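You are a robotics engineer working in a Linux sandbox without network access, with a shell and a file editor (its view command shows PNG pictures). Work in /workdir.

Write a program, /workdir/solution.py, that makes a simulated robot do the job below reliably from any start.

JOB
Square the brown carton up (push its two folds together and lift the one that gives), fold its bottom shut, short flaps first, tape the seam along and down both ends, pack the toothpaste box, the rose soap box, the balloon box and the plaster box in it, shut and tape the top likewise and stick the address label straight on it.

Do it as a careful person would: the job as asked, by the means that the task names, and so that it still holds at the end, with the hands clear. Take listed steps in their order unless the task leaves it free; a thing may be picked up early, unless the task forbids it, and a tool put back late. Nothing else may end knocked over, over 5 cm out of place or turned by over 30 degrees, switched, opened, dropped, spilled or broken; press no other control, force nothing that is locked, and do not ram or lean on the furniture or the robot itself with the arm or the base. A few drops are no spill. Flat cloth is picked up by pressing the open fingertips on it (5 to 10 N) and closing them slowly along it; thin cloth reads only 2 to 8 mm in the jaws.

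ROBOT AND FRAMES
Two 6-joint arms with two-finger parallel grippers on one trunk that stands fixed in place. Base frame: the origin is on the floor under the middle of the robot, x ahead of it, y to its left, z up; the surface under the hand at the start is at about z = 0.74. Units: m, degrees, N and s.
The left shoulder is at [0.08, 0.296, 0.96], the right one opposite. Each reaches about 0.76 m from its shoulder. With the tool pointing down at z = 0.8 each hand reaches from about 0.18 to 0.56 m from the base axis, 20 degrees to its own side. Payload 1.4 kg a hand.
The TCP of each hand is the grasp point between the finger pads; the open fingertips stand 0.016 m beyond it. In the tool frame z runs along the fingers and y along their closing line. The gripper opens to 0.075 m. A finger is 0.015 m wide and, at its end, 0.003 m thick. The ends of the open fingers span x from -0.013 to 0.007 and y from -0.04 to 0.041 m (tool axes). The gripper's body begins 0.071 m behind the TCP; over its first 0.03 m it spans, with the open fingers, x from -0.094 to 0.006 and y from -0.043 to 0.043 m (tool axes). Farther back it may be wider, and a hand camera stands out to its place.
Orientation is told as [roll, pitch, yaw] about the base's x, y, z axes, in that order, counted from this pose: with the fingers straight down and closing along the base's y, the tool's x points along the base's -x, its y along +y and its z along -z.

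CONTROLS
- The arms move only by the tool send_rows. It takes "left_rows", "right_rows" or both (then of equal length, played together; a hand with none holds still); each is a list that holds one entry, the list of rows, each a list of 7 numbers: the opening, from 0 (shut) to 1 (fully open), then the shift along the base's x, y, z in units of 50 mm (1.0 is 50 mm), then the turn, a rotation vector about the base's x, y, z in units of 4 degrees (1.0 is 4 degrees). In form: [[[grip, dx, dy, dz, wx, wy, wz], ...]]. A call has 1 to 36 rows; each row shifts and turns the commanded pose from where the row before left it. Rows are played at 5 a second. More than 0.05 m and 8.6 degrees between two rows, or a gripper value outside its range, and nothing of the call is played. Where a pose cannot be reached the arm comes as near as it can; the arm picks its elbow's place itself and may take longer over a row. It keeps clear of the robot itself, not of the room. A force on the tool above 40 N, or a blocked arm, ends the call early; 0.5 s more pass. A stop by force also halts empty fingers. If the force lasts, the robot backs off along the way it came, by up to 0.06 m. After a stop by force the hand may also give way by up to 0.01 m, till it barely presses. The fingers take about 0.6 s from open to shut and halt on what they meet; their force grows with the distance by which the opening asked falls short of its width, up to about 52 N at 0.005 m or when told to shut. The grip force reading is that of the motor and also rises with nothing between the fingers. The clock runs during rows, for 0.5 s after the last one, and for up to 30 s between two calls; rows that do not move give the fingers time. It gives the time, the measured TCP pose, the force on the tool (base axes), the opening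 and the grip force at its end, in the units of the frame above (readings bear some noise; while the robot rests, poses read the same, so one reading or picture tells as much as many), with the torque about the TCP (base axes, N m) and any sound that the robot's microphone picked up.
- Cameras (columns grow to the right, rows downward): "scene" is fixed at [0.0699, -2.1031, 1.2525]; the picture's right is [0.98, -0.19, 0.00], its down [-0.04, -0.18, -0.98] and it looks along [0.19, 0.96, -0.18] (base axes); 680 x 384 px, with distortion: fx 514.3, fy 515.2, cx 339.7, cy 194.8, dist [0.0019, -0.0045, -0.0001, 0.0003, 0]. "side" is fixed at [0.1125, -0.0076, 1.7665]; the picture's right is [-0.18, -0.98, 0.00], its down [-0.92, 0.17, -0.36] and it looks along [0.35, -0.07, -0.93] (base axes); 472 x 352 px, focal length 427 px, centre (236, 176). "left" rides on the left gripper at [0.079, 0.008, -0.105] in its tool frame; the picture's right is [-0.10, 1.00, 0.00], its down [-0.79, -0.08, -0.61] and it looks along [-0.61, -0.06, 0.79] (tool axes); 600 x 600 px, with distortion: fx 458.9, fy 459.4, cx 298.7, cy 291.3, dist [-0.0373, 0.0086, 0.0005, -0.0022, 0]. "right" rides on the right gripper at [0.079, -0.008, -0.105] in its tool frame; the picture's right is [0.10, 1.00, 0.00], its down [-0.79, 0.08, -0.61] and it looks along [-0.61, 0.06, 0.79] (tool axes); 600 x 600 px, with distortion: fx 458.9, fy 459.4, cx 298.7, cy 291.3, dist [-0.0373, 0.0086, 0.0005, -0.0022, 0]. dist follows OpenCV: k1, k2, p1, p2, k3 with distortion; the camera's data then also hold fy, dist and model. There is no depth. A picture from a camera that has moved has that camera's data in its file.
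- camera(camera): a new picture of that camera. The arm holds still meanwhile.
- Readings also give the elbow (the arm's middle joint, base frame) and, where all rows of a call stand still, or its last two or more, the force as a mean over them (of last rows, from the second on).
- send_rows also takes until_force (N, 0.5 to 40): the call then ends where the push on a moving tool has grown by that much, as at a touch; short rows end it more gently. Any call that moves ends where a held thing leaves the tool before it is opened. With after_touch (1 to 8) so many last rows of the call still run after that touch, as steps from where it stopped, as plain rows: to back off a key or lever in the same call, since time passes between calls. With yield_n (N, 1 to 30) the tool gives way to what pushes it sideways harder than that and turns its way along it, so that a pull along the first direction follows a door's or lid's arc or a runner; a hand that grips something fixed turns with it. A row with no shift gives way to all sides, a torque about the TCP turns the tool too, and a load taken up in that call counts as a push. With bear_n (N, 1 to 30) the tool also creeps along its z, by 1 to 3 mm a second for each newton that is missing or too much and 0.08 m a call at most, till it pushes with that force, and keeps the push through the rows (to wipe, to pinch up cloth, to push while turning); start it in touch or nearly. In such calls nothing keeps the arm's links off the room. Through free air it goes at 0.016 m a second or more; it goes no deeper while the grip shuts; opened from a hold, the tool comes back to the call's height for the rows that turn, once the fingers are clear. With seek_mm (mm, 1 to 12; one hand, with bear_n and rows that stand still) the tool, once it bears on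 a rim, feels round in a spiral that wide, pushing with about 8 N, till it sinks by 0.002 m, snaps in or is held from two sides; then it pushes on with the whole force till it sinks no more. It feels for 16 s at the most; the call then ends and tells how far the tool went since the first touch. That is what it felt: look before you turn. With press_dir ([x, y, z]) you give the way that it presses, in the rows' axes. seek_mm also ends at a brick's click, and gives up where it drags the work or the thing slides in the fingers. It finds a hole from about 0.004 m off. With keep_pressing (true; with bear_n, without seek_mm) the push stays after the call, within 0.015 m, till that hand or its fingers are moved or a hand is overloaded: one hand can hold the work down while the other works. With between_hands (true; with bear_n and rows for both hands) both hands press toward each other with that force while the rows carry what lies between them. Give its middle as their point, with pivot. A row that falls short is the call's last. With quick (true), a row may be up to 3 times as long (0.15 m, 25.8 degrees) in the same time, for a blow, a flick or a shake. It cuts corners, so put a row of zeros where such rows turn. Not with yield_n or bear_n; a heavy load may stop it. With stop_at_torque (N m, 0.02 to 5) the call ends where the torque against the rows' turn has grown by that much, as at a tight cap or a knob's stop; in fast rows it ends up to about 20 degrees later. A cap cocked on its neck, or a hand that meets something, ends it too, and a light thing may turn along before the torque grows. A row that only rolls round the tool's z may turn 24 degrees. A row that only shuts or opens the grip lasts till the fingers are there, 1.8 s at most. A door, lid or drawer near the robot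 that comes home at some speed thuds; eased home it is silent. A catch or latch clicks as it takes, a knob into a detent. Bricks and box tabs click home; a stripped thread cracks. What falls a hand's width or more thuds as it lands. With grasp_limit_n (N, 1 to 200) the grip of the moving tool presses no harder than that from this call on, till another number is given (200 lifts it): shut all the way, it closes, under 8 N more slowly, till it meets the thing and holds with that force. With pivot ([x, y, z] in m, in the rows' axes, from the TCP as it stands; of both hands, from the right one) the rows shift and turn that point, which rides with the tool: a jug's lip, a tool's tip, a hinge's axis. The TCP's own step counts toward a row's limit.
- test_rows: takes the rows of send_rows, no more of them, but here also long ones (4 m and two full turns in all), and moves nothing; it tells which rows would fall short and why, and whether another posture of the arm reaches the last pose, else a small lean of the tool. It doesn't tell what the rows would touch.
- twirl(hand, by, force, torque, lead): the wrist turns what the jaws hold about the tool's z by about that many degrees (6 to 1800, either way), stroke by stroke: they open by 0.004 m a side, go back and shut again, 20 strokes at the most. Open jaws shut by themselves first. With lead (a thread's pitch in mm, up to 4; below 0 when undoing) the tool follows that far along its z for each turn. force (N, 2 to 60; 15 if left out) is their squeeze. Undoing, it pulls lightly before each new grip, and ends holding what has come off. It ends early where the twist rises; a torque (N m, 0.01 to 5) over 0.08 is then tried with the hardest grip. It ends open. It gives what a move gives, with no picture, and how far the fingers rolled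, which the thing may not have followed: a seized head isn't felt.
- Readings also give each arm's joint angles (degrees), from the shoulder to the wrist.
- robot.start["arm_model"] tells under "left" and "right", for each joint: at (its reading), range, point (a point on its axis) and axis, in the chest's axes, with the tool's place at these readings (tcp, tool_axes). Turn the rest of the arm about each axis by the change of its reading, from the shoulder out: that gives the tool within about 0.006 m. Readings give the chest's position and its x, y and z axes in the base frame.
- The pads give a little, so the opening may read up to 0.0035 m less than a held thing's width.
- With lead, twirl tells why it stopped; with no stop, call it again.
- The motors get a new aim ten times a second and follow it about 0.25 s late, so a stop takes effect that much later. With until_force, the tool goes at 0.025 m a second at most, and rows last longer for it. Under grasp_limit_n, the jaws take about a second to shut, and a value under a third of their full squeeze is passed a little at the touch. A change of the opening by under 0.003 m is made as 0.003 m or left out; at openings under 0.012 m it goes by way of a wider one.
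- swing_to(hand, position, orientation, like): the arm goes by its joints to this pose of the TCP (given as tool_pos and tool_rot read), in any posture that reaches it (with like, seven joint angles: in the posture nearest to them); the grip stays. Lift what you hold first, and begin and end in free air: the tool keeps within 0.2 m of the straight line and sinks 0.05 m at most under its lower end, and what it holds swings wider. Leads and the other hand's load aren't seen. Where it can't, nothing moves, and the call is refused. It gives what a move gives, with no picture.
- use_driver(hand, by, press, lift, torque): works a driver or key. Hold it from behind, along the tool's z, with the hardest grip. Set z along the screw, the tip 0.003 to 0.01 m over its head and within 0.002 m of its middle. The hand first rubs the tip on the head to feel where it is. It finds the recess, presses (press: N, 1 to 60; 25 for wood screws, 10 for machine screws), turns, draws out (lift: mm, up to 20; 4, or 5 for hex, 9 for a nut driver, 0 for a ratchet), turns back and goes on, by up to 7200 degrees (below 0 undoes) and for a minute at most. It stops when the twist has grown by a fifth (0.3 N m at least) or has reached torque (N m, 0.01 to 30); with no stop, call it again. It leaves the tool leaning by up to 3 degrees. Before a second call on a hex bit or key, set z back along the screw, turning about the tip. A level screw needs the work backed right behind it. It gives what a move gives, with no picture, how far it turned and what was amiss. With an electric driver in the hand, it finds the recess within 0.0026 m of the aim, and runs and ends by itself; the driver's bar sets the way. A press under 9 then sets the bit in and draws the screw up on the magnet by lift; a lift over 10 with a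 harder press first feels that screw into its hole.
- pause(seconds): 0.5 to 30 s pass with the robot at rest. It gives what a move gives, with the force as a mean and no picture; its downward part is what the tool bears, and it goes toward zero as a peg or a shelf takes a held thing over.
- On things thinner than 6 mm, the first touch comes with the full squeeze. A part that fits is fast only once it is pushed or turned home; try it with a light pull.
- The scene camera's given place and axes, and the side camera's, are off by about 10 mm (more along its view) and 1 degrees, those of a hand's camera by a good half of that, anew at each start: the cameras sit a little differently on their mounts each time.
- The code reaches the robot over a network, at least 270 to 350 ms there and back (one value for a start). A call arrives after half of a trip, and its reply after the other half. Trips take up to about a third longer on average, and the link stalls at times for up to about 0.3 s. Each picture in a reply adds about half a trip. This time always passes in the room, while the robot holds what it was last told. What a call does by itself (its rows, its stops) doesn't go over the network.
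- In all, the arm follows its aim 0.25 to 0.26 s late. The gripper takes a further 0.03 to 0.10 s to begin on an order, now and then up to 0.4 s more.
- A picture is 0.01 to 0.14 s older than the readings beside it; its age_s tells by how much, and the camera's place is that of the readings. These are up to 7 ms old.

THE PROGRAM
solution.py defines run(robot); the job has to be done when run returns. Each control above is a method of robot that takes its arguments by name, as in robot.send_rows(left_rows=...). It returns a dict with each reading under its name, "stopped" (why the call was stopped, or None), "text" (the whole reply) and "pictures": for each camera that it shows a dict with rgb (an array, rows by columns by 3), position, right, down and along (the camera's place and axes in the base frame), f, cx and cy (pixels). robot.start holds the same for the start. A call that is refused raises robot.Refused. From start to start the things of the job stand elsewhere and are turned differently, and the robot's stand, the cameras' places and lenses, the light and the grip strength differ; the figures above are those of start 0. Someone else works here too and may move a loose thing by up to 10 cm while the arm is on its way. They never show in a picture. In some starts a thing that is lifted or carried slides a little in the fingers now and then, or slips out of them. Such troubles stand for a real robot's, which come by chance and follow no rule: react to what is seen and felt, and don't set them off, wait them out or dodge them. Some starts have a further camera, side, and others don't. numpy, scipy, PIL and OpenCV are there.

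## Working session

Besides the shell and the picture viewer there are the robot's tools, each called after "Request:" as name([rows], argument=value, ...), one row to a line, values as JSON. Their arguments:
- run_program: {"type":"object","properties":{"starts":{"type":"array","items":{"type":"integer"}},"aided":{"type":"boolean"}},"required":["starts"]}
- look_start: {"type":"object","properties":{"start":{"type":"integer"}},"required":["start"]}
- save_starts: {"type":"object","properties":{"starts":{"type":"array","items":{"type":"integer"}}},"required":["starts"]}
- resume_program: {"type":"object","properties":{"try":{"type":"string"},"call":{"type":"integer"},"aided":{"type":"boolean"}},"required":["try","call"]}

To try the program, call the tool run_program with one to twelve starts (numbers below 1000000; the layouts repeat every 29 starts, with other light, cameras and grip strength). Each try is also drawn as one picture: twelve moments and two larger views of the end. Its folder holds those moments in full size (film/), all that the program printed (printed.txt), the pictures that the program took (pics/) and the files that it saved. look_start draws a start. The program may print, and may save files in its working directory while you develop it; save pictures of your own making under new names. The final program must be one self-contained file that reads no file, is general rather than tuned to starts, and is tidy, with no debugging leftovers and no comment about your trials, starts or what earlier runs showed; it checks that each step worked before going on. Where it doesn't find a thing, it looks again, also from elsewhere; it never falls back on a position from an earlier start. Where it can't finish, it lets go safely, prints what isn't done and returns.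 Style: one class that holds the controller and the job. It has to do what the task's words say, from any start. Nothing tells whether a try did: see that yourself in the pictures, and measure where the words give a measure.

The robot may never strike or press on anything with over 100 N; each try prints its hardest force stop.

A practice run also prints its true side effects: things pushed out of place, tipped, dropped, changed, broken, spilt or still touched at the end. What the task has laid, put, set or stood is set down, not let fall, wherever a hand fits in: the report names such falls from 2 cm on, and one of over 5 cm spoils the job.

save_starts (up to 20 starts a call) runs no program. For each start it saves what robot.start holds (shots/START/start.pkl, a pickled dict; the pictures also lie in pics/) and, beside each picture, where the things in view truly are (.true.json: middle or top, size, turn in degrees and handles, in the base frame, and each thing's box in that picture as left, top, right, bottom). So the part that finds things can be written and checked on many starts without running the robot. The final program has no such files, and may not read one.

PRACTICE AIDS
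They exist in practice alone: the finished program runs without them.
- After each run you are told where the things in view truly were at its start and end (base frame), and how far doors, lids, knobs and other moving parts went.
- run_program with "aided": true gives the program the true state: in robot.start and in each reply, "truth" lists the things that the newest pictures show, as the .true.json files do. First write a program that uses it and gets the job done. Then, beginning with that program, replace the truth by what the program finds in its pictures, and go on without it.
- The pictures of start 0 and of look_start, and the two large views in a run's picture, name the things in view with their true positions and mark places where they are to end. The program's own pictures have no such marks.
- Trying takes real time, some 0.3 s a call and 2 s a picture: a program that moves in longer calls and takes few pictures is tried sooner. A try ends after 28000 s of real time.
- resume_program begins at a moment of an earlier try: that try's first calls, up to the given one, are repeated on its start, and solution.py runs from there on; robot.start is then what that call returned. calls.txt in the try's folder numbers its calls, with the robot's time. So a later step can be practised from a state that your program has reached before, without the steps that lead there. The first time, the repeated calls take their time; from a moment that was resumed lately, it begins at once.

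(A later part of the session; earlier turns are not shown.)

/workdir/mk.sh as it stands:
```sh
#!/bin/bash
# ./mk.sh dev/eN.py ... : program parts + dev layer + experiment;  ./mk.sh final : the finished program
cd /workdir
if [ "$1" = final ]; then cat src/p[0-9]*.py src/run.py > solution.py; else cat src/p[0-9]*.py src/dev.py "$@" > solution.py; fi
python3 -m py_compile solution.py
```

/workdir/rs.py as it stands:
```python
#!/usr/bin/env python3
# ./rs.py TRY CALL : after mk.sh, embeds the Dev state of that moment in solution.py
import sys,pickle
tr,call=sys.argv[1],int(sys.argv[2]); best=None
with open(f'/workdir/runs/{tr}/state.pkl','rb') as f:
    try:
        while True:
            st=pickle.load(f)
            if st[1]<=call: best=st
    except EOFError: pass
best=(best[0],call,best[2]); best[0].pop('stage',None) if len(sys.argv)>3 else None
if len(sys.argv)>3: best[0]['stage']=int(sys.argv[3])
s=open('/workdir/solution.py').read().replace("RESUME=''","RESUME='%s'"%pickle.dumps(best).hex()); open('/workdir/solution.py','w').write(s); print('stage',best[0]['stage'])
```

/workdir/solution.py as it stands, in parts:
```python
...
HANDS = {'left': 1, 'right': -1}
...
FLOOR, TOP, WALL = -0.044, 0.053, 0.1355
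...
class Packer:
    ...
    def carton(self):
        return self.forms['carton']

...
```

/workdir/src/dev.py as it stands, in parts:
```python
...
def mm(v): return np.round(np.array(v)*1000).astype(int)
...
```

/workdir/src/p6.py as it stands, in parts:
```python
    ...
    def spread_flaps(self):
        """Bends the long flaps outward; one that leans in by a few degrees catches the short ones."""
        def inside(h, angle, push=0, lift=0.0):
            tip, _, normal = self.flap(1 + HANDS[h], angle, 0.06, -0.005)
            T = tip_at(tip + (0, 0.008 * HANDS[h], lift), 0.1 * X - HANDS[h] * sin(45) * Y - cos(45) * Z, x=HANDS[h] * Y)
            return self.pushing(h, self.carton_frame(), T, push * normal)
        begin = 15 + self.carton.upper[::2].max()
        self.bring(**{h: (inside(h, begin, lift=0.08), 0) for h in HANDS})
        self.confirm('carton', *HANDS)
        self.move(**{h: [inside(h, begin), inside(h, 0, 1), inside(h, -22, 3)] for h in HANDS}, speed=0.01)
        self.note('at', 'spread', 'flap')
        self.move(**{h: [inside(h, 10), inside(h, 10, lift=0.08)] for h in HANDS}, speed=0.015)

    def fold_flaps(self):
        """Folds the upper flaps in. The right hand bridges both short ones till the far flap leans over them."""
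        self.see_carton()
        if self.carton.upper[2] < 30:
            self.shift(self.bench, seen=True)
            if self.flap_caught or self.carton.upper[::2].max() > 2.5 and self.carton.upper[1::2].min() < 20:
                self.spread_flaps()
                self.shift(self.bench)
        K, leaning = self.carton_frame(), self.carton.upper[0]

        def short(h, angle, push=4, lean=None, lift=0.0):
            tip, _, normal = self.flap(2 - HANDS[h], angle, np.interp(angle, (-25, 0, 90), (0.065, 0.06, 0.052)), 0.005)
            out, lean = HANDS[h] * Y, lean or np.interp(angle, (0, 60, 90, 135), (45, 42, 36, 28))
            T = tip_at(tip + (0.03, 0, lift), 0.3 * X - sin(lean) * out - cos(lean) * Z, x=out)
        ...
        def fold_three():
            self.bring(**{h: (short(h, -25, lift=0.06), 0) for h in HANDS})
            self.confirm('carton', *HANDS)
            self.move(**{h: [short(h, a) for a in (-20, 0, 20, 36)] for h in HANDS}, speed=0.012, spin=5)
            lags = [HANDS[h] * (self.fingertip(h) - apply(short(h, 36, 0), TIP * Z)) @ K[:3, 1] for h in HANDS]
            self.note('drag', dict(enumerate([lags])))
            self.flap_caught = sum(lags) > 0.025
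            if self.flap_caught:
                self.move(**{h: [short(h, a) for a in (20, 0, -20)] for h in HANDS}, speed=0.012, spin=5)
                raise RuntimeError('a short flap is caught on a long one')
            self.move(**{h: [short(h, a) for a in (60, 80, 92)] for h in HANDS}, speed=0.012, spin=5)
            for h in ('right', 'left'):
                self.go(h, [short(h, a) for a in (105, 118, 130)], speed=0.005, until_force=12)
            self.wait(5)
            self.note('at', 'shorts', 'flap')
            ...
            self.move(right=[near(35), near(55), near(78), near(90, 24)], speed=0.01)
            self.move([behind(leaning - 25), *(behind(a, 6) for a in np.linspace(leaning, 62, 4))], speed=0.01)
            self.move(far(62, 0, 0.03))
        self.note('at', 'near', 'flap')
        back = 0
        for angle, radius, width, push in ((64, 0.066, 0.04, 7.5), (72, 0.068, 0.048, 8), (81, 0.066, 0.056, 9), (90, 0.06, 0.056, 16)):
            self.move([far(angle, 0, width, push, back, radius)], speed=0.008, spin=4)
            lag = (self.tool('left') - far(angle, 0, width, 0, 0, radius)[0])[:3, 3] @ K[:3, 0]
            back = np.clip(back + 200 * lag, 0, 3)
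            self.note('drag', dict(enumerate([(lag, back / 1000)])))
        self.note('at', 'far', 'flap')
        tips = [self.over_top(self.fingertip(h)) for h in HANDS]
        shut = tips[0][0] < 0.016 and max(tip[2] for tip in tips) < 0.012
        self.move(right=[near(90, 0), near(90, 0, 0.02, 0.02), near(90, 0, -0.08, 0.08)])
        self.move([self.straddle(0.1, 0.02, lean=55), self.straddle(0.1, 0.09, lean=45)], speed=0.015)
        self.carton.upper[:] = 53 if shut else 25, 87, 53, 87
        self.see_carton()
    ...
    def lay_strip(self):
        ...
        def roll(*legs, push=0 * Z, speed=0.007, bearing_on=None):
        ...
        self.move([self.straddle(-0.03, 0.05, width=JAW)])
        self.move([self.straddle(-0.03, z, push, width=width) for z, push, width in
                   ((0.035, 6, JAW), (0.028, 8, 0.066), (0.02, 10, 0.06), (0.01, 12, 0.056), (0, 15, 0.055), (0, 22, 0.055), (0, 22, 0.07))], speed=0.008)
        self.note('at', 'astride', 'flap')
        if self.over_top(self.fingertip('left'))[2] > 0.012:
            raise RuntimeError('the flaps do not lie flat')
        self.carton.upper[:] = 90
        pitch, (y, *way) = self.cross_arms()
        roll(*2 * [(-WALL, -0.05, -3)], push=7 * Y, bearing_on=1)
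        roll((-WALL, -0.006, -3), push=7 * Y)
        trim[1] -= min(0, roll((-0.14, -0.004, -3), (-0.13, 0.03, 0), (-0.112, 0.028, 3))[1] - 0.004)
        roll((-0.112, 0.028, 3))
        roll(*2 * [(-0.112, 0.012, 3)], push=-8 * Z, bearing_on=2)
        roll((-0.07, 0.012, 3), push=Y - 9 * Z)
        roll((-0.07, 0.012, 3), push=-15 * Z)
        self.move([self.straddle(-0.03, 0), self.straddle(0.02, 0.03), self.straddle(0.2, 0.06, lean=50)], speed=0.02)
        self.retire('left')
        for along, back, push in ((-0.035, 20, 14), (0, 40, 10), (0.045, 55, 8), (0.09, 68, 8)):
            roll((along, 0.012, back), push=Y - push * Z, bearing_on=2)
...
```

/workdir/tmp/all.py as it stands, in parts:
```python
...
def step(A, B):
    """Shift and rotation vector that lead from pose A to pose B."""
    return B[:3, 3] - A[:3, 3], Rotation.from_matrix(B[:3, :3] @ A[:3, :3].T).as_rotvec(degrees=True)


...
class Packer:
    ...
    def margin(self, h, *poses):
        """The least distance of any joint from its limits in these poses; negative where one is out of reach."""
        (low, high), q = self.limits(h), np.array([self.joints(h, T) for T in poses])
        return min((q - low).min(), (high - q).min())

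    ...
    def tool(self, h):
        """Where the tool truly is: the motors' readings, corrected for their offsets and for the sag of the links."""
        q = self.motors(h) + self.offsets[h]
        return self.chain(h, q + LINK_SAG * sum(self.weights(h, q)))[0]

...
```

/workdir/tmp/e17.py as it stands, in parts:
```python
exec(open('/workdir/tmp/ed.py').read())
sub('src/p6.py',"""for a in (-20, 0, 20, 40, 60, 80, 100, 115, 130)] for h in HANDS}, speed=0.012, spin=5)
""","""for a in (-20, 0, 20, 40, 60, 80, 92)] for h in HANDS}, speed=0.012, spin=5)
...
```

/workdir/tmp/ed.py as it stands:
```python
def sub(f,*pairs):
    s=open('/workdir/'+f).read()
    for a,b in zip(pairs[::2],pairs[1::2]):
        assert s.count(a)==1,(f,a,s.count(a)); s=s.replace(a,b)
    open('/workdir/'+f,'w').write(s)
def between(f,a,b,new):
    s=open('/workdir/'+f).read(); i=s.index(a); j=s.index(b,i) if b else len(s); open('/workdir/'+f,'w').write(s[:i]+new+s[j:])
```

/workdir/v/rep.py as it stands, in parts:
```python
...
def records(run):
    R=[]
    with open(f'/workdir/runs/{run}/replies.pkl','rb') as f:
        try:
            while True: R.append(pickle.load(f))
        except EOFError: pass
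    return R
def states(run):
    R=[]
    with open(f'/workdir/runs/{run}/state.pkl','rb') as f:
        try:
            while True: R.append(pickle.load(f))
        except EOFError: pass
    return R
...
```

```bash
cd /workdir && sed -n '/== 12/,/== 13/p' runs/093_start22/log.txt | cut -c1-170 | grep -v " carton \[" | head -70
```

```text
== 12 tape the top #504 t1196
   #506 tape gun [ 362 -562] 40 err [-6 -6]-0.9 sd 0.4 0.3 n 107 ev 0.84
     form -1 [51 84 52 83] bbf:90 btf:52 ftf:52 lbf:90 ltf:88 rtf:88 rw:89
   #513 tape gun [ 361 -563] 40 err [-7 -7]-0.6 sd 0.4 0.3 n 19 ev 1.00
   #513 confirm tape gun 1.00 19.0 [-1 -1] 0.3
   #520 gauge [-4 -2  1] [-0.3 -0.8 -0.2] sd [0.8 2.1 1.3] [1.4 0.7 1.1] 66
   #521 roll [-160  -50] miss [2 0 9] [ 0  0 -1] true [   5 -154  -41] C[-1 -4]-0.2
   #525 astride l tip[ 445 -119  839] F[-4  3 23] w69 r tip[ 478 -299  991] F[ 0 -1 -4] w22 bbf:90 btf:90 fbf:90 ftf:90 ltf:90 rtf:90
   #526 cross 78 [ 0. 33. 45. 15.] 35
   #527 roll [-136  -50] miss [1 0 9] [-2 -8 -3] rip true [  -4 -136  -42] C[-3 -4]-1.7
   #529 roll [-136   -6] miss [-1 39 19] [ 0  2 -4] rip, rip true [ -6 -78  17] C[-3 -4]-1.7
Trying to tape the top: the roller has left the seam.
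     roll:1579<lay_strip:1596<tape_seam:1652<guarded:1993<<lambda>:2001 #530
   #545 tape gun [ 367 -566] 40 err [-7 -9]-0.8 sd 0.3 0.3 n 150 ev 0.91
     form -1 [90 90 90 90] bbf:90 btf:90 ftf:90 lbf:90 ltf:90 rbf:90 rtf:90 rw:89
   #551 tape left [ 4  4  2  9 11 17 12  7  7]
   #553 tape left [ 2  4  2  4  2  1 11 17 17]
   #556 tape gun [ 367 -564] 40 err [-7 -7]-0.7 sd 0.4 0.3 n 22 ev 1.00
   #556 confirm tape gun 0.96 22.0 [0 2] 0.1
   #563 gauge [-2 -2  1] [-1.  -0.3 -0.6] sd [0.7 2.6 1.3] [1.3 0.6 1. ] 68
   #564 roll [-160  -50] miss [ 0  0 -1] [ 0  0 -2] true [   5 -156  -50] C[ 0 -7]-0.6
   #568 astride l tip[ 446 -113  836] F[-6  5 26] w70 r tip[ 488 -305  984] F[ 0 -1 -3] w22 bbf:90 btf:90 ftf:90 ltf:90 rbf:90 rtf:90
   #569 cross 82 [ 0. 33. 30.  0.] 19
   #570 roll [-136  -50] miss [-2  2  0] [ 1 -7 -6] rip true [  -1 -135  -51] C[-3 -6]-0.6
   #572 roll [-136   -6] miss [-2  3 -3] [ 1 -7 -5] rip true [  -2 -135  -10] C[-3 -6]-0.6
   #574 roll [-112   28] miss [ 0  3 -2] [ 0  0 -5] true [  -4 -102   27] C[-3 -6]-0.6
   #576 roll [-112   28] miss [ 0  4 -2] [-1  0 -4] true [  -1 -104   27] C[-3 -6]-0.6
   #578 roll [-112   12] miss [-1  1 -5] [0 0 2] rip true [   1 -103   11] C[-3 -6]-0.4
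   #580 roll [-70  12] miss [ 5  6 -6] [-1 -2  5] rip, rip true [  3 -57  12] C[-3 -6]-0.4
   #582 roll [-70  12] miss [-1  3 -9] [ 0 -1 12] true [  2 -57  11] C[-3 -6]-0.4
   #586 roll [-35  12] miss [ 4  4 -4] [ 0 -2 10] rip true [ -3 -26  11] C[-3 -6]-0.4
   #588 roll [ 0 12] miss [-2  2 -2] [ 0 -3  8] rip, rip true [-12   4  11] C[-3 -6]-0.4
   #590 roll [45 12] miss [-2  4 -3] [ 0 -3  5] rip, rip true [-12  50   9] C[-3 -6]-0.4
   #592 roll [90 12] miss [ 0  4 -4] [-2 -5  5] rip, rip true [-11  93  11] C[-3 -6]-0.4
   #595 roll [150 -12] miss [  8   1 -11] [ 0 -2 -4] true [ -9 146 -28] C[-3 -6]-1.8
   #598 gauge [ 9 -1 -6] [0.8 4.8 0.4] sd [1.5 2.7 1.6] [1.3 1.8 1.2] 34
   #601 roll [148 -17] miss [-5 -1 -5] [ 1  0 -3] true [  6 148 -21] C[ 3 -5]-0.5
   #603 roll [142 -17] miss [-4  0 -2] [-1  1 -4] true [  3 146 -23] C[ 3 -5]-0.5
   #605 roll [136 -17] miss [-9 -7  5] [-2 -1 -2] rip true [ -1 137 -16] C[ 3 -5]-0.5
   #607 roll [136 -36] miss [-3 -7  8] [-1  7 -5] rip true [  6 136 -31] C[ 3 -5]-0.5
   #609 roll [136 -60] miss [ -1 -10   2] [ 0  8 -4] rip, snap, rip true [ 12 136 -59] C[ 3 -5]-0.5
   #611 roll [160 -50] miss [15 -1 -5] [-1 -3 -2] true [ 22 163 -58] C[ 3 -5]-0.5
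   #615 roll [190 100] miss [-3  2 -6] [-2 -2 -6] snap true [ 16 202  97] C[ 3 -5]-1.9
   #625 tape gun [ 363 -561] 40 err [-5 -5]-1.2 sd 0.4 0.3 n 88 ev 0.82
     form -1 [90 90 90 90] bbf:90 btf:90 ftf:90 lbf:90 ltf:90 rbf:90 rtf:90 rw:89
   #631 tape left [ 99 102 107 112 102 103 125 122  89]
   #633 tape right [ 91  96  98 100  99 101 116  94  73]
== 13 peel the label off #633 t1476
```

```bash
cd /workdir && cat src/p3.py
```

```text
    # ---------------------------------------------------------------- the things

    @property
    def carton(self):
        return self.forms['carton']

    def carton_frame(self, T=None, form=None):
        """The frame in the middle of the carton's walls."""
        T, form = self.places['carton'] if T is None else T, form or self.carton
        if form.lying:
            return T @ pose((0.0035 + 0.085 * cos(form.shear)) * Z) @ turn(Y, -90)
        return T @ pose((0.0525 if form.lower.any() else 0.136) * Z)

    def parts(self, name, T=None, form=None, whole=False):
        """The (colour, blocks) of a thing that stands on the table at T; parts of no useful colour only for the whole."""
        T, form = self.places[name] if T is None else T, self.forms[name] if form is None else form
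        if name == 'carton':
            parts = [('brown', carton_blocks(self.carton_frame(T, form), form.shear, form.upper, form.lower))]
        elif name == 'label':
            parts = [('white', [block(T, LABEL, FEEDER_TOP * Z)]), ('black', [block(T, (0.118, 0.12, 0.074), (0.0265, 0, 0.037))])]
        elif name == 'tape gun':
            T = T @ turn(X, form, 0.029 * Z) @ turn(Y, form / 40, ROLL)
            parts = [('orange', disc(T, 0.0533, 0.051, ROLL)), ('blue', [block(T, (0.128, 0.019, 0.03), HANDLE)]),
                     (None if form else 'blue', disc(T, 0.0367, 0.002, ROLL + 0.0245 * Z)),
                     (None, [block(T @ pose((0.112, -0.024, 0.029)) @ turn(Z, -38), (0.1, 0.036, 0.056))])]
        else:
            parts = [(BOXES[name][0], [block(T, form, form[2] / 2 * Z)])]
        return [(colour, np.array(blocks)) for colour, blocks in parts if colour or whole]

    def solid(self, name, T=None, form=None):
        return np.concatenate([blocks for _, blocks in self.parts(name, T, form, True)])

    def obstacles(self, *skipped):
        return np.concatenate([self.furniture] + [self.solid(name) for name in self.places if name not in skipped])

    # ---------------------------------------------------------------- seeing

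    def snap(self, h):
        """A new picture from a hand's camera."""
        view = develop(self.robot.camera(camera=h)['pictures'][h], self.casts[h])
        read = pose(self.reading[h + '_tool_pos'],
                    Rotation.from_euler('xyz', self.reading[h + '_tool_rot'], degrees=True).as_matrix() * (-1, 1, -1))
        if h not in self.lens:
            self.lens[h] = SimpleNamespace(mount=inverse(read) @ view.camera, f=view.f, centre=view.centre, dist=view.dist)
        view.hand, view.tool = h, self.tool(h)
        view.angles = self.joints(h, view.tool) - self.offsets[h]
        view.camera = view.tool @ self.lens[h].mount @ self.mounts[h]
        balls = np.vstack([self.body(k, self.joints(k, self.tool(k)))[:-5 if k == h else None] for k in HANDS])
        arms = covered(view, np.array([block(pose(ball[:3], view.tool[:3, :3]), 3 * [2 * ball[3] + 0.008]) for ball in balls]))
        view.masks.update(robot=view.masks['dark'] & arms, black=view.masks['dark'] & ~arms)
        return view

    def search(self, views, name, form, places):
        """That of the places (x, y, yaw) at which the views show a thing best."""
        x, y, c, s, scores = places[:, :1], places[:, 1:2], cos(places[:, 2:]), sin(places[:, 2:]), []
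        for colour, blocks in self.parts(name, pose(TABLE * Z), form):
            a, b, z = self.random.permutation(spots(blocks, 0.04, 0.8))[:60 if name == 'carton' else 24].T
            chunks = np.array_split(np.stack([x + c * a - s * b, y + s * a + c * b, z + 0 * x], -1), len(places) // 9000 + 1)
            scores.append(sum(np.concatenate([evidence(view, colour, chunk).mean(1) for chunk in chunks]) for view in views))
        return places[np.argmax(np.min(scores, 0) + 0.3 * np.sum(scores, 0))]

    def guess(self, views, name, near=None, form=None):
        """The rough place of a thing: anywhere on the table, or near a place."""
        if near is None:
            table, yaws = self.table, {'carton': range(-60, 61, 15), 'label': range(-45, 46, 15), 'tape gun': range(0, 360, 20)}
            places = grid(np.arange(table.near, table.far, 0.02), np.arange(table.right, table.left, 0.02),
                          yaws.get(name, range(-90, 90, 30)))
        else:
            shifts = np.arange(-0.12, 0.121, 0.015)
            places = (*near[:2, 3], bearing(near[:, 0])) + grid(shifts, shifts, range(-30, 31, 10))
        shifts = np.arange(-0.016, 0.017, 0.004)
        places = self.search(views, name, form, places) + grid(shifts, shifts, range(-18, 19, 3))
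        return on_table(*self.search(views, name, form, places))

    def calibrate(self, views, names, radii):
        """Fits the offsets of the joints, the mounts of arms and cameras and the places of things to the views."""
        def unpack(x):
            arms, things = list(zip(HANDS, x[:34].reshape(2, 17))), zip(names, x[34:].reshape(-1, 3))
            return ({h: a[:6] for h, a in arms}, {h: pose(a[6:9], spun(a[9:12])) for h, a in arms},
                    {h: pose(a[12:15]) @ turn(X, a[15], SHOULDERS[h]) @ turn(Y, a[16], SHOULDERS[h]) for h, a in arms},
                    {name: self.places[name] @ pose((*t[:2], 0)) @ turn(Z, t[2]) for name, t in things})

        def model(x):
            offsets, mounts, bases, places = unpack(x)
            return ([bases[v.hand] @ self.nominal(v.hand, v.angles + offsets[v.hand])[0] @ self.lens[v.hand].mount @ mounts[v.hand]
                     for v in views], [(colour, places[name] @ blocks) for name in names for colour, blocks in shapes[name]])
        shapes = {name: self.parts(name, np.eye(4)) for name in names}
        x, doubt, agreeing = fit(views, model, 2 * ARM_ERRORS + len(names) * [0.05, 0.05, 15], radii, self.errors)
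        for view, camera in zip(views, model(x)[0]):
            view.camera = camera
        self.errors, (self.offsets, self.mounts, self.bases, places) = x[:34], unpack(x)
        self.places.update(places)
        return doubt, agreeing

    def likeness(self, views, name, T=None, form=None):
        """How well a thing explains the views: the share of the spots in and around its outline that are as they should be."""
        shape, colours = self.solid(name, T, form), [colour for colour, _ in self.parts(name, T, form)]
        others, right, wrong = swollen(self.obstacles(name)[2:], 0.01), 0, 0
        table = self.table
        top = np.array([block(on_table(table.near + 0.35, (table.left + table.right) / 2, 0), (0.7, table.left - table.right, 0.001))])
        for view in views:
            meets = lambda blocks, rays=RAYS: hidden(rays, inverse(view.camera) @ blocks)
            rays = RAYS[meets(swollen(shape, 0.04))]
            if len(rays):
                shows = lambda colour: sample(view.masks[colour], project(view, rays)[None])[0] > 0.5
                own, inside = np.any([shows(colour) for colour in colours], 0), meets(shape, rays)
                outside = meets(top, rays) & ~meets(np.concatenate([swollen(shape, 0.002), others]), rays)
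                right += (own & inside).sum()
                wrong += (shows('green') & inside).sum() + (own & ~shows('white') & outside).sum()
        return (right + 3) / (right + wrong + 3)

    def refine(self, views, name, T, form):
        """Fits a thing near T to the views. Returns the worth of the fit (zero unless it is sure), its place and its form."""
        def unpack(x):
            shaped = changed(form, shear=form.shear + x[3], upper=form.upper + x[4:]) if len(x) > 3 else form
            return T @ pose((*x[:2], 0)) @ turn(Z, x[2]), shaped
        cameras, spread = np.array([view.camera for view in views]), [0.02, 0.02, 10]
        if name == 'carton' and form.shear < 80:
            spread += [8] + 4 * [0.1 if form.upper.min() > 80 else 8]
        x, doubt, agreeing = fit(views, lambda x: (cameras, self.parts(name, *unpack(x))), spread, (24, 16, 10, 6, 4, 3))
        share = self.likeness(views, name, *unpack(x))
        self.note(name, unpack(x)[0], doubt, agreeing, share)
        sure = agreeing >= 15 and doubt[:2].max() < 0.002 and doubt[2] < 2.5 and share > (0.94 if name == 'carton' else 0.7)
        return agreeing * share ** 2 * sure, *unpack(x)

    def note(self, *a):
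        pass

    def in_sight(self, h, q, points, others):
        """The share of the points that a hand's camera shows at joint angles q, past the balls of the arms."""
        lens = self.lens[h]
        camera = self.chain(h, q)[0] @ lens.mount
        balls = moved(inverse(camera), np.vstack([self.bulk(h, q, 1 if not self.held[h] else None), others]))
        balls = balls[balls[:, 2] > 0.03]
        rays = apply(inverse(camera), points)
        along = np.clip(rays @ balls[:, :3].T / length(rays)[:, None] ** 2, 0, 1)
        free = (length(along[..., None] * rays[:, None] - balls[:, :3]) > 1.1 * balls[:, 3]).all(1)
        return (free & (np.abs(project(lens, rays) - lens.centre) < 0.95 * lens.centre).all(1)).mean()

    def look(self, h, points, earlier=(), slope=(35, 85), toward=(0, 360)):
        """Takes a hand to where it sees the points, from another side than the earlier views, and takes a picture."""
        middle, size = points.mean(0), length(points - points.mean(0)).max()
        points, now, others = self.random.permutation(points)[:40], self.joints(h, self.aim[h]), self.bulk(self.other(h))
        room, ranked = self.roominess(h, self.obstacles(), 1), []
        for _ in range(4000):
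            around, down, roll, nod, far = self.random.uniform(*zip(toward, slope, (0, 360), (0, 22), (0.17 + size, 0.3 + 1.4 * size)))
            sight = cos(down) * level(around) - sin(down) * Z
            T = aimed(middle - far * sight, sight, x=level(roll)) @ turn(X, -nod) @ inverse(self.lens[h].mount)
            if self.margin(h, T) > 6 and room(q := self.joints(h, T)).min() > 0.03:
                alike = max([0] + [sight @ unit(middle - view.camera[:3, 3]) - 0.6 for view in earlier])
                ranked.append((self.in_sight(h, q, points, others) - alike - 0.5 * far - 0.001 * length(q - now), T))
                if len(ranked) == 60:
                    break
        if ranked:
            self.travel(h, max(ranked, key=lambda entry: entry[0])[1], None if self.held[h] else 1)
        return self.snap(h)

    def find(self, name, *hands, least=1):
        """Looks for a thing, first where it was, then from other sides and all over the table."""
        views, last, lost = [], self.places.get(name), name in self.fallen
        least = max(least, 2 * lost)
        for attempt in range(8):
            h, unsure = hands[attempt % len(hands)], lost or attempt >= least
            if last is not None and attempt < least + 2:
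                points = spots(swollen(self.solid(name), 0.07 * lost), 0.04, 1 + 0.5 * (attempt >= least))
                h = max(hands, key=lambda k: HANDS[k] * last[1, 3]) if abs(last[1, 3]) > 0.25 else h
            else:
                x, y = self.random.uniform((0.35, 0.1), (0.55, 0.45)) * (1, HANDS[h])
                points = spots([block(on_table(x, y, 0), (0.3, 0.3, 0.01))], 0.06)
            views.append(self.look(h, points, views))
            anywhere = lost or last is None or attempt >= least + 2
            if len(views) >= least and self.spot(views[-3:], name, anywhere, self.other_forms(name) * unsure):
                self.fallen.discard(name)
                return self.places[name]
        raise RuntimeError(f'the {name} is not to be seen')

    def spot(self, views, name, anywhere=False, other_forms=()):
        """Whether the views show a thing surely, near its last place or anywhere; notes where and in what form."""
        if name in BOXES and 'tape gun' in self.places:
            views = [without(view, self.solid('tape gun')) for view in views]
            for masks in (view.masks for view in views if self.carton.shear > 80):
                masks['green'] |= masks['brown'] & ~masks['yellow'] & ~masks['dark']
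        found = []
        for form in (self.forms[name], *other_forms):
            found.append((0,) if anywhere else self.refine(views, name, self.places[name], form))
            if not found[-1][0] or name in BOXES:
                T = self.guess(views, name, None if anywhere else self.places[name], form)
                turns = (0, 45, 90, 135) if name in BOXES else (0, 12, -12) if name == 'label' else (0,)
                found += [self.refine(views, name, T @ turn(Z, a), form) for a in turns]
            if name == 'carton' and found[-1][0]:
                break
        worth, *best = max(found, key=lambda entry: entry[0])
        if not worth:
            return False
        if name == 'carton' and best[1].upper.max() > 25:
            rivals = [self.refine(views, name, best[0], changed(best[1], upper=np.array(upper, float))) for upper in FOLDS]
            _, *best = max([(1.12 * worth, *best), *rivals], key=lambda entry: entry[0])
        T, self.forms[name] = best
        self.places[name] = T @ turn(Z, 180 * (name in BOXES and T[:, 0] @ self.places.get(name, T)[:, 0] < 0))
        return True

    def other_forms(self, name):
        """What else may have become of a thing."""
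        form = self.forms[name]
        if name == 'carton' and not form.lower.any() and form.upper.max() < 25:
            return [changed(form, lying=lying, shear=shear, upper=np.zeros(4))
                    for lying, shear in ((True, 0), (False, 0), (True, 87.7), (True, 25), (True, 45), (True, 65))]
        if name == 'carton':
            return [changed(form, upper=np.array(upper, float)) for upper in FOLDS]
        if name not in self.fallen:
            return []
        return [size for size in itertools.permutations(form) if size[0] > size[1] and size != form] if name in BOXES else [180 - form]

    def still_there(self, views, name, distance=0.012):
        """Whether the views agree with the place where a thing was last found."""
        share, expected, form = self.likeness(views, name), self.places[name], self.forms[name]
        agreeing, T, _ = self.refine(views, name, expected, form)
        self.note('confirm', name, share, agreeing, step(expected, T))
        return close_to(expected, T, distance, 6) if agreeing else share > (0.9 if name == 'carton' else 0.7)

    def confirm(self, name, *hands):
        """Makes sure, from where the hands stand, that a thing has not been moved since it was found."""
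        if not self.still_there([self.snap(h) for h in hands], name):
            raise RuntimeError(f'the {name} has been moved')

    def gauge(self, h, view, shape):
        """Finds how a thing with these (colour, blocks) sits in a hand. Returns whether the view shows that."""
        held, tool = self.held[h], self.tool(h)
        seated = lambda x: pose(x[:3], spun(x[3:])) @ held.pose
        model = lambda x: (view.camera[None], [(colour, tool @ seated(x) @ blocks) for colour, blocks in shape])
        fits = [fit([view], model, (0.008, 0.003, 0.006, 1.5, 5, 1.5), (*wide, 20, 10, 5, 3), (0, 0, 0, 0, swing))
                for swing, *wide in ((0, 40), (0,), (-5,), (5,))]
        x, doubt, agreeing = max(fits, key=lambda result: result[2] - abs(result[0][4]))
        self.note('gauge', x, doubt, agreeing)
        if agreeing >= 15:
            held.pose = seated(x)
        return agreeing >= 15

    def chart(self, views):
        """Finds the table's edges and what stands along its back."""
        xs, ys = np.arange(0.12, 1.0, 0.01), np.arange(-0.9, 0.9, 0.01)
        grid = np.stack(np.broadcast_arrays(xs[:, None], ys, TABLE), -1)
        seen = lambda colour: sum(sample(v.masks[colour], project(v, apply(inverse(v.camera), grid))) for v in views)
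        green, white = seen('green'), seen('white')
        top = cv2.morphologyEx(np.uint8((green > 0.9) & (green > 0.5 * white)), cv2.MORPH_OPEN, np.ones((5, 5)))
        rows, columns = np.nonzero(top.sum(1) > 15)[0], np.nonzero(top.sum(0) > 12)[0]
        if not len(rows) or not len(columns):
            raise RuntimeError('the table is not to be seen')
        standing = cv2.morphologyEx(np.uint8((white > 0.9) & (green < 0.5)), cv2.MORPH_OPEN, np.ones((3, 3)))
        feet = []
        for band in np.array_split(np.arange(columns[0], columns[-1]), 13):
            behind = [x for x, row in zip(xs, standing[:, band]) if row.any() and x > xs[rows[0]] + 0.3]
            if 'label' in self.places and np.abs(ys[band] - self.places['label'][1, 3]).min() < 0.1:
                behind = [x for x in behind if x > self.places['label'][0, 3] + 0.1]
            feet.append((min(behind + [0.95]), ys[band].mean(), 0.01 * len(band) + 0.01))
        self.table = SimpleNamespace(near=xs[rows[0]], far=min(0.8, max(x for x, _, _ in feet)), right=ys[columns[0]], left=ys[columns[-1]])
        return [block(pose((x, y, TABLE)) @ turn(Y, 15), (0.2, width, 0.29), (0.1, 0, 0.145)) for x, y, width in feet]

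    def survey(self):
        """Overlooks the table, learns the errors of arms and cameras from that, and finds all things."""
        unknown = np.array(self.furniture + [block(on_table(0.5, 0, 0), (0.8, 1.8, 0.1), 0.05 * Z),
                                             block(on_table(0.6, 0, 0) @ turn(Y, 20), (0.3, 1.0, 0.3), (0.15, 0, 0.15))])
        views, hands = [], sorted(HANDS, key=lambda h: HANDS[h] * self.aim[h][1, 3])
        for q, h in itertools.product(SURVEY, hands):
            self.travel(h, self.chain(h, np.array(q, float))[0], 1, unknown)
            views.append(self.snap(h))
        self.places['carton'] = self.guess(views, 'carton')
        self.calibrate(views, ['carton'], (60, 40, 25, 15, 8))
        self.chart(views)
        self.places.update({name: self.guess(views, name) for name in ('tape gun', 'label')})
        self.calibrate(views, list(self.places), (20, 12, 8))
        names = ['tape gun', 'label', *BOXES]
        for name in names:
            if not self.spot(views, name, anywhere=True):
                self.places.pop(name, None)
        doubt, agreeing = self.calibrate(views, list(self.places), (6, 4, 3))
        self.note('calibration', doubt, agreeing)
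        if agreeing < 300:
            raise RuntimeError('the flat carton is not to be seen')
        self.furniture += self.chart(views)
        for h in HANDS:
            self.rebase(h)
        for name in names:
            if name not in self.places:
                self.find(name, *sorted(HANDS, reverse=name in ('tape gun', 'plaster box')), least=2)
        self.views = views
```

```bash
cd /workdir && cat tmp/w2.py; cat > tmp/x2.py <<'EOF'
exec(open('/workdir/v/rep.py').read())
import sys
run=sys.argv[1]; a,b=int(sys.argv[2]),int(sys.argv[3]); h=sys.argv[4]
R=records(run); S={x[1]:x[0] for x in states(run)}
for n,m,kw,r in R:
    if a<=n<=b and m=='send_rows' and h+'_rows' in kw:
        if r['stopped']: print(n,'STOP',r['stopped'][:400])
        if n in S:
            c=Packer.__new__(Packer); c.__dict__.update(S[n]); c.reading=r
            d=step(c.aim[h],c.tool(h)); print(n,len(kw[h+'_rows'][0]),mm(d[0]),d[1],'m%d'%c.margin(h,c.aim[h]),np.round(r[h+'_force']).astype(int))
EOF
python3 tmp/x2.py 093_start22 440 565 right
```

```text
exec(open('/workdir/v/rep.py').read())
import sys,re
for run in sys.argv[1:]:
    R={n:(k,kw,r) for n,k,kw,r in records(run)}; S=states(run)
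    c=Packer.__new__(Packer); out={}
    seen=set()
    for st,n,_ in S:
        if n in seen or n not in R: continue
        seen.add(n); k,kw,r=R[n]
        if k!='send_rows' or r['stopped'] or len(kw)!=1: continue
        h='left' if 'left_rows' in kw else 'right'
        rows=kw[h+'_rows'][0]
        if len(rows)<8 or np.abs(np.array(rows[-1][1:])).max()>1e-6: continue
        c.__dict__.update(st); c.reading=r
        d,w=step(c.tool(h),c.aim[h])
        out.setdefault((st['stage'],h),[]).append((length(d)*1000,length(w),bool(st['held'][h])))
    print(run)
    for h in HANDS:
        print(' ',h,*[f"{s}:{np.median([a[0] for a in v]):.0f}/{max(a[0] for a in v):.0f}/{max(a[1] for a in v):.1f}" for (s,k),v in sorted(out.items()) if k==h])
440 9 [0 1 2] [-0.3 -0.2  0.7] m36 [-2  1  0]
441 2 [0 0 2] [-0.4 -0.1  0.2] m36 [-1 -1  0]
442 2 [ 0 -1  1] [-0.4  0.3  0. ] m21 [ 0  0 -1]
443 10 [-1  0  2] [ 0.2 -0.1 -0.4] m6 [1 0 1]
448 16 [-1  0  3] [-0.2 -0.1 -0.2] m30 [2 0 1]
451 15 [-19   1   3] [ 0.9  5.1 -0.3] m41 [-3 -1  3]
453 10 [ 0 -1  3] [0.2 0.1 0. ] m27 [-3  0 -1]
454 7 [1 0 2] [-0.1 -0.1  0.1] m9 [1 0 1]
459 5 [ 0 -1  2] [-0.3 -0.2  0.1] m18 [2 2 0]
461 4 [1 0 3] [-0.2 -0.   0.1] m33 [0 0 0]
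462 2 [-2 -1  2] [-0.3  0.3  0. ] m33 [1 0 1]
463 3 [0 0 2] [ 0.1 -0.1  1. ] m35 [0 1 0]
464 2 [-1 -1  2] [-0.2  0.1 -0.2] m35 [0 1 0]
465 2 [-1 -3  2] [-0.3 -0.  -0.3] m21 [-1 -1  0]
466 10 [ 0 -2  4] [-0.5 -0.  -0.4] m22 [-1  0  0]
471 6 [ 0 -1  4] [-0.2 -0.3 -0.1] m19 [ 2 -1  1]
474 13 [ 5 -9  3] [-1.9 -1.4 -1. ] m33 [ 0 -5  3]
475 5 [ 8  6 10] [ 1.5 -2.5  0.9] m40 [0 0 5]
476 9 [20 17 21] [ 4.2 -5.7  2.5] m41 [-1  2 12]
480 18 [ 0 -1  2] [-0.1  0.2 -0.5] m28 [0 1 0]
481 25 [0 0 3] [ 0.2 -0.2  0.2] m24 [-1  0 -1]
482 5 [ 1 -1  4] [ 0.4 -0.   0.2] m8 [0 1 1]
483 8 [ 0 -1  5] [0.4 0.  0.2] m7 [ 0 -1  4]
489 20 [0 0 4] [ 0.2 -0.2  0.1] m2 [-1 -1  0]
490 13 [-8 -1  1] [0.1 1.7 0.9] m3 [-4 -1  0]
491 19 [14 11 21] [ 4.6 -4.1  0.7] m7 [2 1 8]
492 6 [32 33 42] [11.7 -8.6  1.8] m8 [-1  3 20]
499 8 [1 0 2] [0.3 0.1 0.2] m30 [ 2 -1  0]
501 6 [ 2 -1  2] [0.1 0.4 0. ] m41 [1 0 1]
505 9 [ 1 -1  4] [ 0.3 -0.4  0. ] m20 [ 0  0 -1]
507 9 [-1  0  3] [-0.  0.  0.] m18 [-1  0 -1]
512 24 [ 0 -1  3] [ 0.  -0.3  0.2] m32 [0 1 0]
514 1 [0 0 4] [ 0.1 -0.3  0.3] m32 [0 1 0]
515 10 [1 0 5] [-0.  -0.3  0.3] m32 [1 0 0]
516 2 [1 0 4] [-0.  -0.3  0.4] m32 [0 0 3]
517 4 [1 1 3] [ 0.5 -0.4  0.2] m32 [ 0 -1 -5]
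518 32 [ 1 -1  7] [-0.2 -0.5  0.1] m29 [ 2  0 -3]
521 6 [0 0 9] [-0.1 -0.6  0.1] m15 [ 0  0 -1]
527 8 [  4 -23   8] [-9.1 -1.6 -5.2] m14 [-2 -8 -3]
529 7 [ 3 -7 13] [-2.2 -1.8 -1.7] m20 [ 0  2 -4]
536 5 [1 0 9] [ 0.1 -0.9  0. ] m27 [ 0  0 -7]
538 34 [ 0  1 -4] [ 0.9 -0.6 -0.2] m31 [ 1  0 -5]
539 3 [ 0  0 -4] [ 0.8 -0.7 -0.2] m31 [ 0  1 -4]
540 9 [ 0 -1 -4] [ 0.7 -0.8 -0.2] m31 [ 0 -3  0]
541 2 [ 0  0 -5] [ 0.7 -0.9  0. ] m31 [0 0 0]
542 5 [ 0  0 -7] [ 0.9 -0.8  0. ] m31 [0 1 0]
543 17 [ 0  1 -6] [0.8 1.1 0.2] m45 [0 0 1]
544 6 [ 1  0 -4] [0.4 0.7 0.3] m39 [0 0 0]
546 9 [ 1 -1 -5] [-0.3  1.   0. ] m37 [1 0 1]
555 20 [ 0  0 -5] [ 0.9 -0.8  0. ] m31 [0 1 0]
557 1 [ 0  0 -4] [ 0.9 -0.8  0.1] m31 [ 0 -1  0]
558 10 [ 0  1 -5] [ 1.  -0.7  0.2] m32 [0 0 2]
559 2 [ 0  1 -5] [ 1.1 -0.8  0.2] m32 [0 0 1]
560 4 [ 1  1 -6] [ 1.1 -0.9  0. ] m31 [ 0  0 -6]
561 31 [ 0  0 -2] [-0.   0.3 -0.2] m32 [ 1 -1 -4]
564 6 [ 0  0 -1] [-0.1  0.2  0.3] m17 [ 0  0 -2]
```

```bash
cd /workdir && grep -h -A1 "roll \[-136  -50\]" runs/09[02]_start*/log.txt | grep -o "miss \[[^]]*\]\|true \[[^]]*\]" | tr -s ' ' | paste - - - - | head -40
```

```text
miss [1 1 6]	true [ 2 -135 -44]	miss [-2 2 2]	true [ -2 -137 -6]
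miss [-5 11 1]	true [ -6 -135 -50]	miss [ 0 14 -1]	true [ -2 -135 -9]
miss [4 2 4]	true [ 4 -134 -46]	miss [-2 3 -1]	true [ -2 -136 -8]
miss [ 2 -1 5]	true [ -8 -136 -43]	miss [ 6 10 12]	true [-11 -81 14]
miss [1 5 4]	true [ 3 -135 -48]	miss [ 0 6 -1]	true [ 6 -135 -8]
miss [3 1 7]	true [ -1 -135 -44]	miss [ 7 12 16]	true [ -1 -82 14]
miss [2 5 3]	true [ 11 -135 -49]	miss [-3 6 -2]	true [ 2 -136 -10]
miss [2 6 6]	true [ 8 -135 -45]	miss [-2 9 3]	true [ 3 -135 -4]
miss [2 4 6]	true [ 6 -137 -46]	miss [-1 5 1]	true [ 2 -136 -7]
miss [-3 0 1]	true [ -4 -136 -46]	miss [ 3 28 14]	true [-13 -78 15]
miss [0 2 5]	true [ 0 -137 -50]	miss [-3 4 1]	true [ -2 -135 -8]
miss [1 2 5]	true [ 8 -136 -46]	miss [-2 4 2]	true [ 1 -135 -7]
miss [2 3 9]	true [ -2 -134 -44]	miss [ 5 15 17]	true [-10 -83 12]
miss [2 1 6]	true [ 3 -134 -43]	miss [0 2 3]	true [ 2 -134 -3]
miss [1 4 7]	true [ 1 -134 -46]	miss [-3 5 3]	true [ -6 -134 -6]
miss [2 3 8]	true [ -1 -136 -46]	miss [-4 4 3]	true [ -4 -134 -5]
miss [2 0 3]	true [ 4 -135 -47]	miss [-2 1 -1]	true [ -3 -135 -6]
miss [1 2 5]	true [ 6 -136 -48]	miss [-3 3 2]	true [ 3 -136 -6]
miss [1 4 5]	true [ 9 -136 -44]	miss [-2 5 1]	true [ 5 -134 -4]
miss [2 4 6]	true [ 6 -135 -47]	miss [-3 4 1]	true [ 0 -136 -7]
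miss [2 5 7]	true [ 1 -135 -50]	miss [-1 7 3]	true [ 0 -136 -9]
miss [2 2 4]	true [ 7 -136 -49]	miss [-2 2 0]	true [ 1 -135 -8]
miss [1 4 5]	true [ -3 -137 -48]	miss [-2 5 1]	true [ -3 -135 -7]
miss [0 2 5]	true [ 7 -135 -46]	miss [0 3 2]	true [ 4 -134 -6]
miss [3 3 5]	true [ 3 -136 -46]	miss [-2 6 3]	true [ 1 -134 -3]
miss [1 5 5]	true [ 8 -136 -47]	miss [-2 6 1]	true [ 8 -135 -7]
miss [2 3 6]	true [ 3 -137 -44]	miss [ 6 20 16]	true [ 5 -84 18]
miss [2 0 5]	true [ -4 -134 -48]	miss [-1 1 1]	true [ -5 -135 -6]
miss [1 4 6]	true [ 3 -136 -43]	miss [ 5 12 12]	true [ -2 -85 13]
miss [1 0 5]	true [ -5 -136 -46]	miss [0 1 3]	true [ 3 -129 6]
```

```bash
cd /workdir && cat > tmp/e1.py <<'EOF'
exec(open('/workdir/tmp/ed.py').read())
sub('src/p6.py',
"""inside(h, 10, lift=0.08)] for h in HANDS}, speed=0.015)
""","""inside(h, 10, lift=0.08)] for h in HANDS}, speed=0.015)
        self.carton.upper[::2] = -3
""",
"self.carton.upper[::2].max() > 2.5 and","self.carton.upper[::2].max() > 3.5 and",
"sum(lags) > 0.025","sum(lags) > 0.02",
"back + 200 * lag","back + 150 * (lag - 0.008)",
"""        roll(*2 * [(-WALL, -0.05, -3)], push=7 * Y, bearing_on=1)
        roll((-WALL, -0.006, -3), push=7 * Y)
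""","""        trim[2] -= 0.7 * roll(*2 * [(-WALL, -0.05, -3)], push=7 * Y, bearing_on=1)[2]
        roll((-WALL, -0.005, -3), push=7 * Y)
""")
EOF
python3 tmp/e1.py && echo 'def run(robot): Dev(robot).drive(last=11)' > dev/f9.py && ./mk.sh dev/f9.py && sed -i 's/self.carton.upper\[::2\].max() > 3.5 and/self.carton.upper[::2].max() > 13.5 and/' solution.py && ./rs.py 092_start22 430 11
```

```text
stage 11
```

Request:
resume_program(try="092_start22", call=430, aided=true)

```text
start 22: the program ran to its end; ended at 1215 s after 80 calls; force stops 0; side effects: toothpaste box was let fall 2 cm into its place; picture: runs/094_start22/film.png
truly, at the start (base frame, m): brown carton middle [0.5, -0.005, 0.742], turned -90.0 degrees; toothpaste box middle [0.582, 0.357, 0.756], turned 169.0 degrees; brown carton inside top [0.455, -0.005, 0.828], turned -90.0 degrees; rose soap box middle [0.357, 0.295, 0.755], turned 70.0 degrees; balloon box middle [0.464, 0.255, 0.758], turned 122.0 degrees; plaster box middle [0.385, -0.37, 0.753], turned -93.0 degrees; address label middle [0.585, 0.24, 0.815], turned -90.0 degrees; brown carton back bottom flap middle [0.406, -0.175, 0.752], turned to 0.0 degrees (shut 90.0, open 0.0); brown carton front bottom flap middle [0.406, -0.005, 0.742], turned to 0.0 degrees (shut 90.0, open 0.0); brown carton left bottom flap middle [0.41, 0.03, 0.749], turned to 0.0 degrees (shut 90.0, open 0.0); brown carton right bottom flap middle [0.41, -0.21, 0.745], turned to -0.0 degrees (shut 90.0, open 0.0); brown carton back wall middle [0.5, -0.175, 0.752], turned to 178.0 degrees (shut 90.0, open 0.0); brown carton left wall middle [0.5, 0.03, 0.749], turned to 2.0 degrees (shut 90.0, open 0.0); brown carton right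 wall middle [0.5, -0.21, 0.745], turned to 2.0 degrees (shut 90.0, open 0.0); brown carton back top flap middle [0.594, -0.175, 0.752], turned to 0.0 degrees (shut 90.0, open 0.0); brown carton front top flap middle [0.594, -0.005, 0.742], turned to 0.0 degrees (shut 90.0, open 0.0)
truly, at the end (base frame, m): brown carton middle [0.535, -0.093, 0.792], turned -86.0 degrees; toothpaste box middle [0.489, -0.102, 0.763], turned 99.0 degrees; rose soap box middle [0.428, -0.142, 0.762], turned -86.0 degrees; balloon box middle [0.454, -0.133, 0.796], turned 93.0 degrees; address label middle [0.585, 0.24, 0.815], turned -90.0 degrees; brown carton left top flap middle [0.445, -0.021, 0.841], turned to 88.0 degrees (shut 90.0, open 0.0); brown carton left wall middle [0.441, 0.022, 0.792], turned to 89.1 degrees (shut 90.0, open 0.0); brown carton back top flap middle [0.396, -0.104, 0.869], turned to 52.4 degrees (shut 90.0, open 0.0); brown carton front top flap middle [0.502, -0.095, 0.87], turned to 51.3 degrees (shut 90.0, open 0.0); brown carton left bottom flap middle [0.445, -0.021, 0.745], turned to 89.7 degrees (shut 90.0, open 0.0); brown carton right top flap middle [0.453, -0.178, 0.841], turned to 88.1 degrees (shut 90.0, open 0.0); brown carton back wall middle [0.362, -0.106, 0.792], turned to 90.9 degrees (shut 90.0, open 0.0); label feeder middle [0.611, 0.24, 0.777], turned -90.0 degrees; brown carton front bottom flap middle [0.492, -0.095, 0.742], turned to 90.0 degrees (shut 90.0, open 0.0); brown carton back bottom flap middle [0.405, -0.103, 0.742], turned to 90.0 degrees (shut 90.0, open 0.0); brown carton right wall middle [0.456, -0.221, 0.792], turned to 89.1 degrees (shut 90.0, open 0.0)
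truly, parts that move: brown carton back bottom flap turns from 90 (shut) to 0 (open) degrees: 0 at the start, 0 to 90.1 on the way, 90 at the end; brown carton front bottom flap turns from 90 (shut) to 0 (open) degrees: 0 at the start, 0 to 90.2 on the way, 90 at the end; brown carton left bottom flap turns from 90 (shut) to 0 (open) degrees: 0 at the start, 0 to 89.9 on the way, 89.7 at the end; brown carton right bottom flap turns from 90 (shut) to 0 (open) degrees: -0 at the start, -0 to 89.9 on the way, 89.8 at the end; brown carton back wall turns from 90 (shut) to 0 (open) degrees: 178 at the start, 90.8 to 178 on the way, 90.9 at the end; brown carton left wall turns from 90 (shut) to 0 (open) degrees: 2 at the start, 2 to 89.2 on the way, 89.1 at the end; brown carton right wall turns from 90 (shut) to 0 (open) degrees: 2 at the start, 2 to 89.2 on the way, 89.1 at the end; brown carton back top flap turns from 90 (shut) to 0 (open) degrees: 0 at the start, -14.8 to 90.3 on the way, 52.4 at the end
done
```

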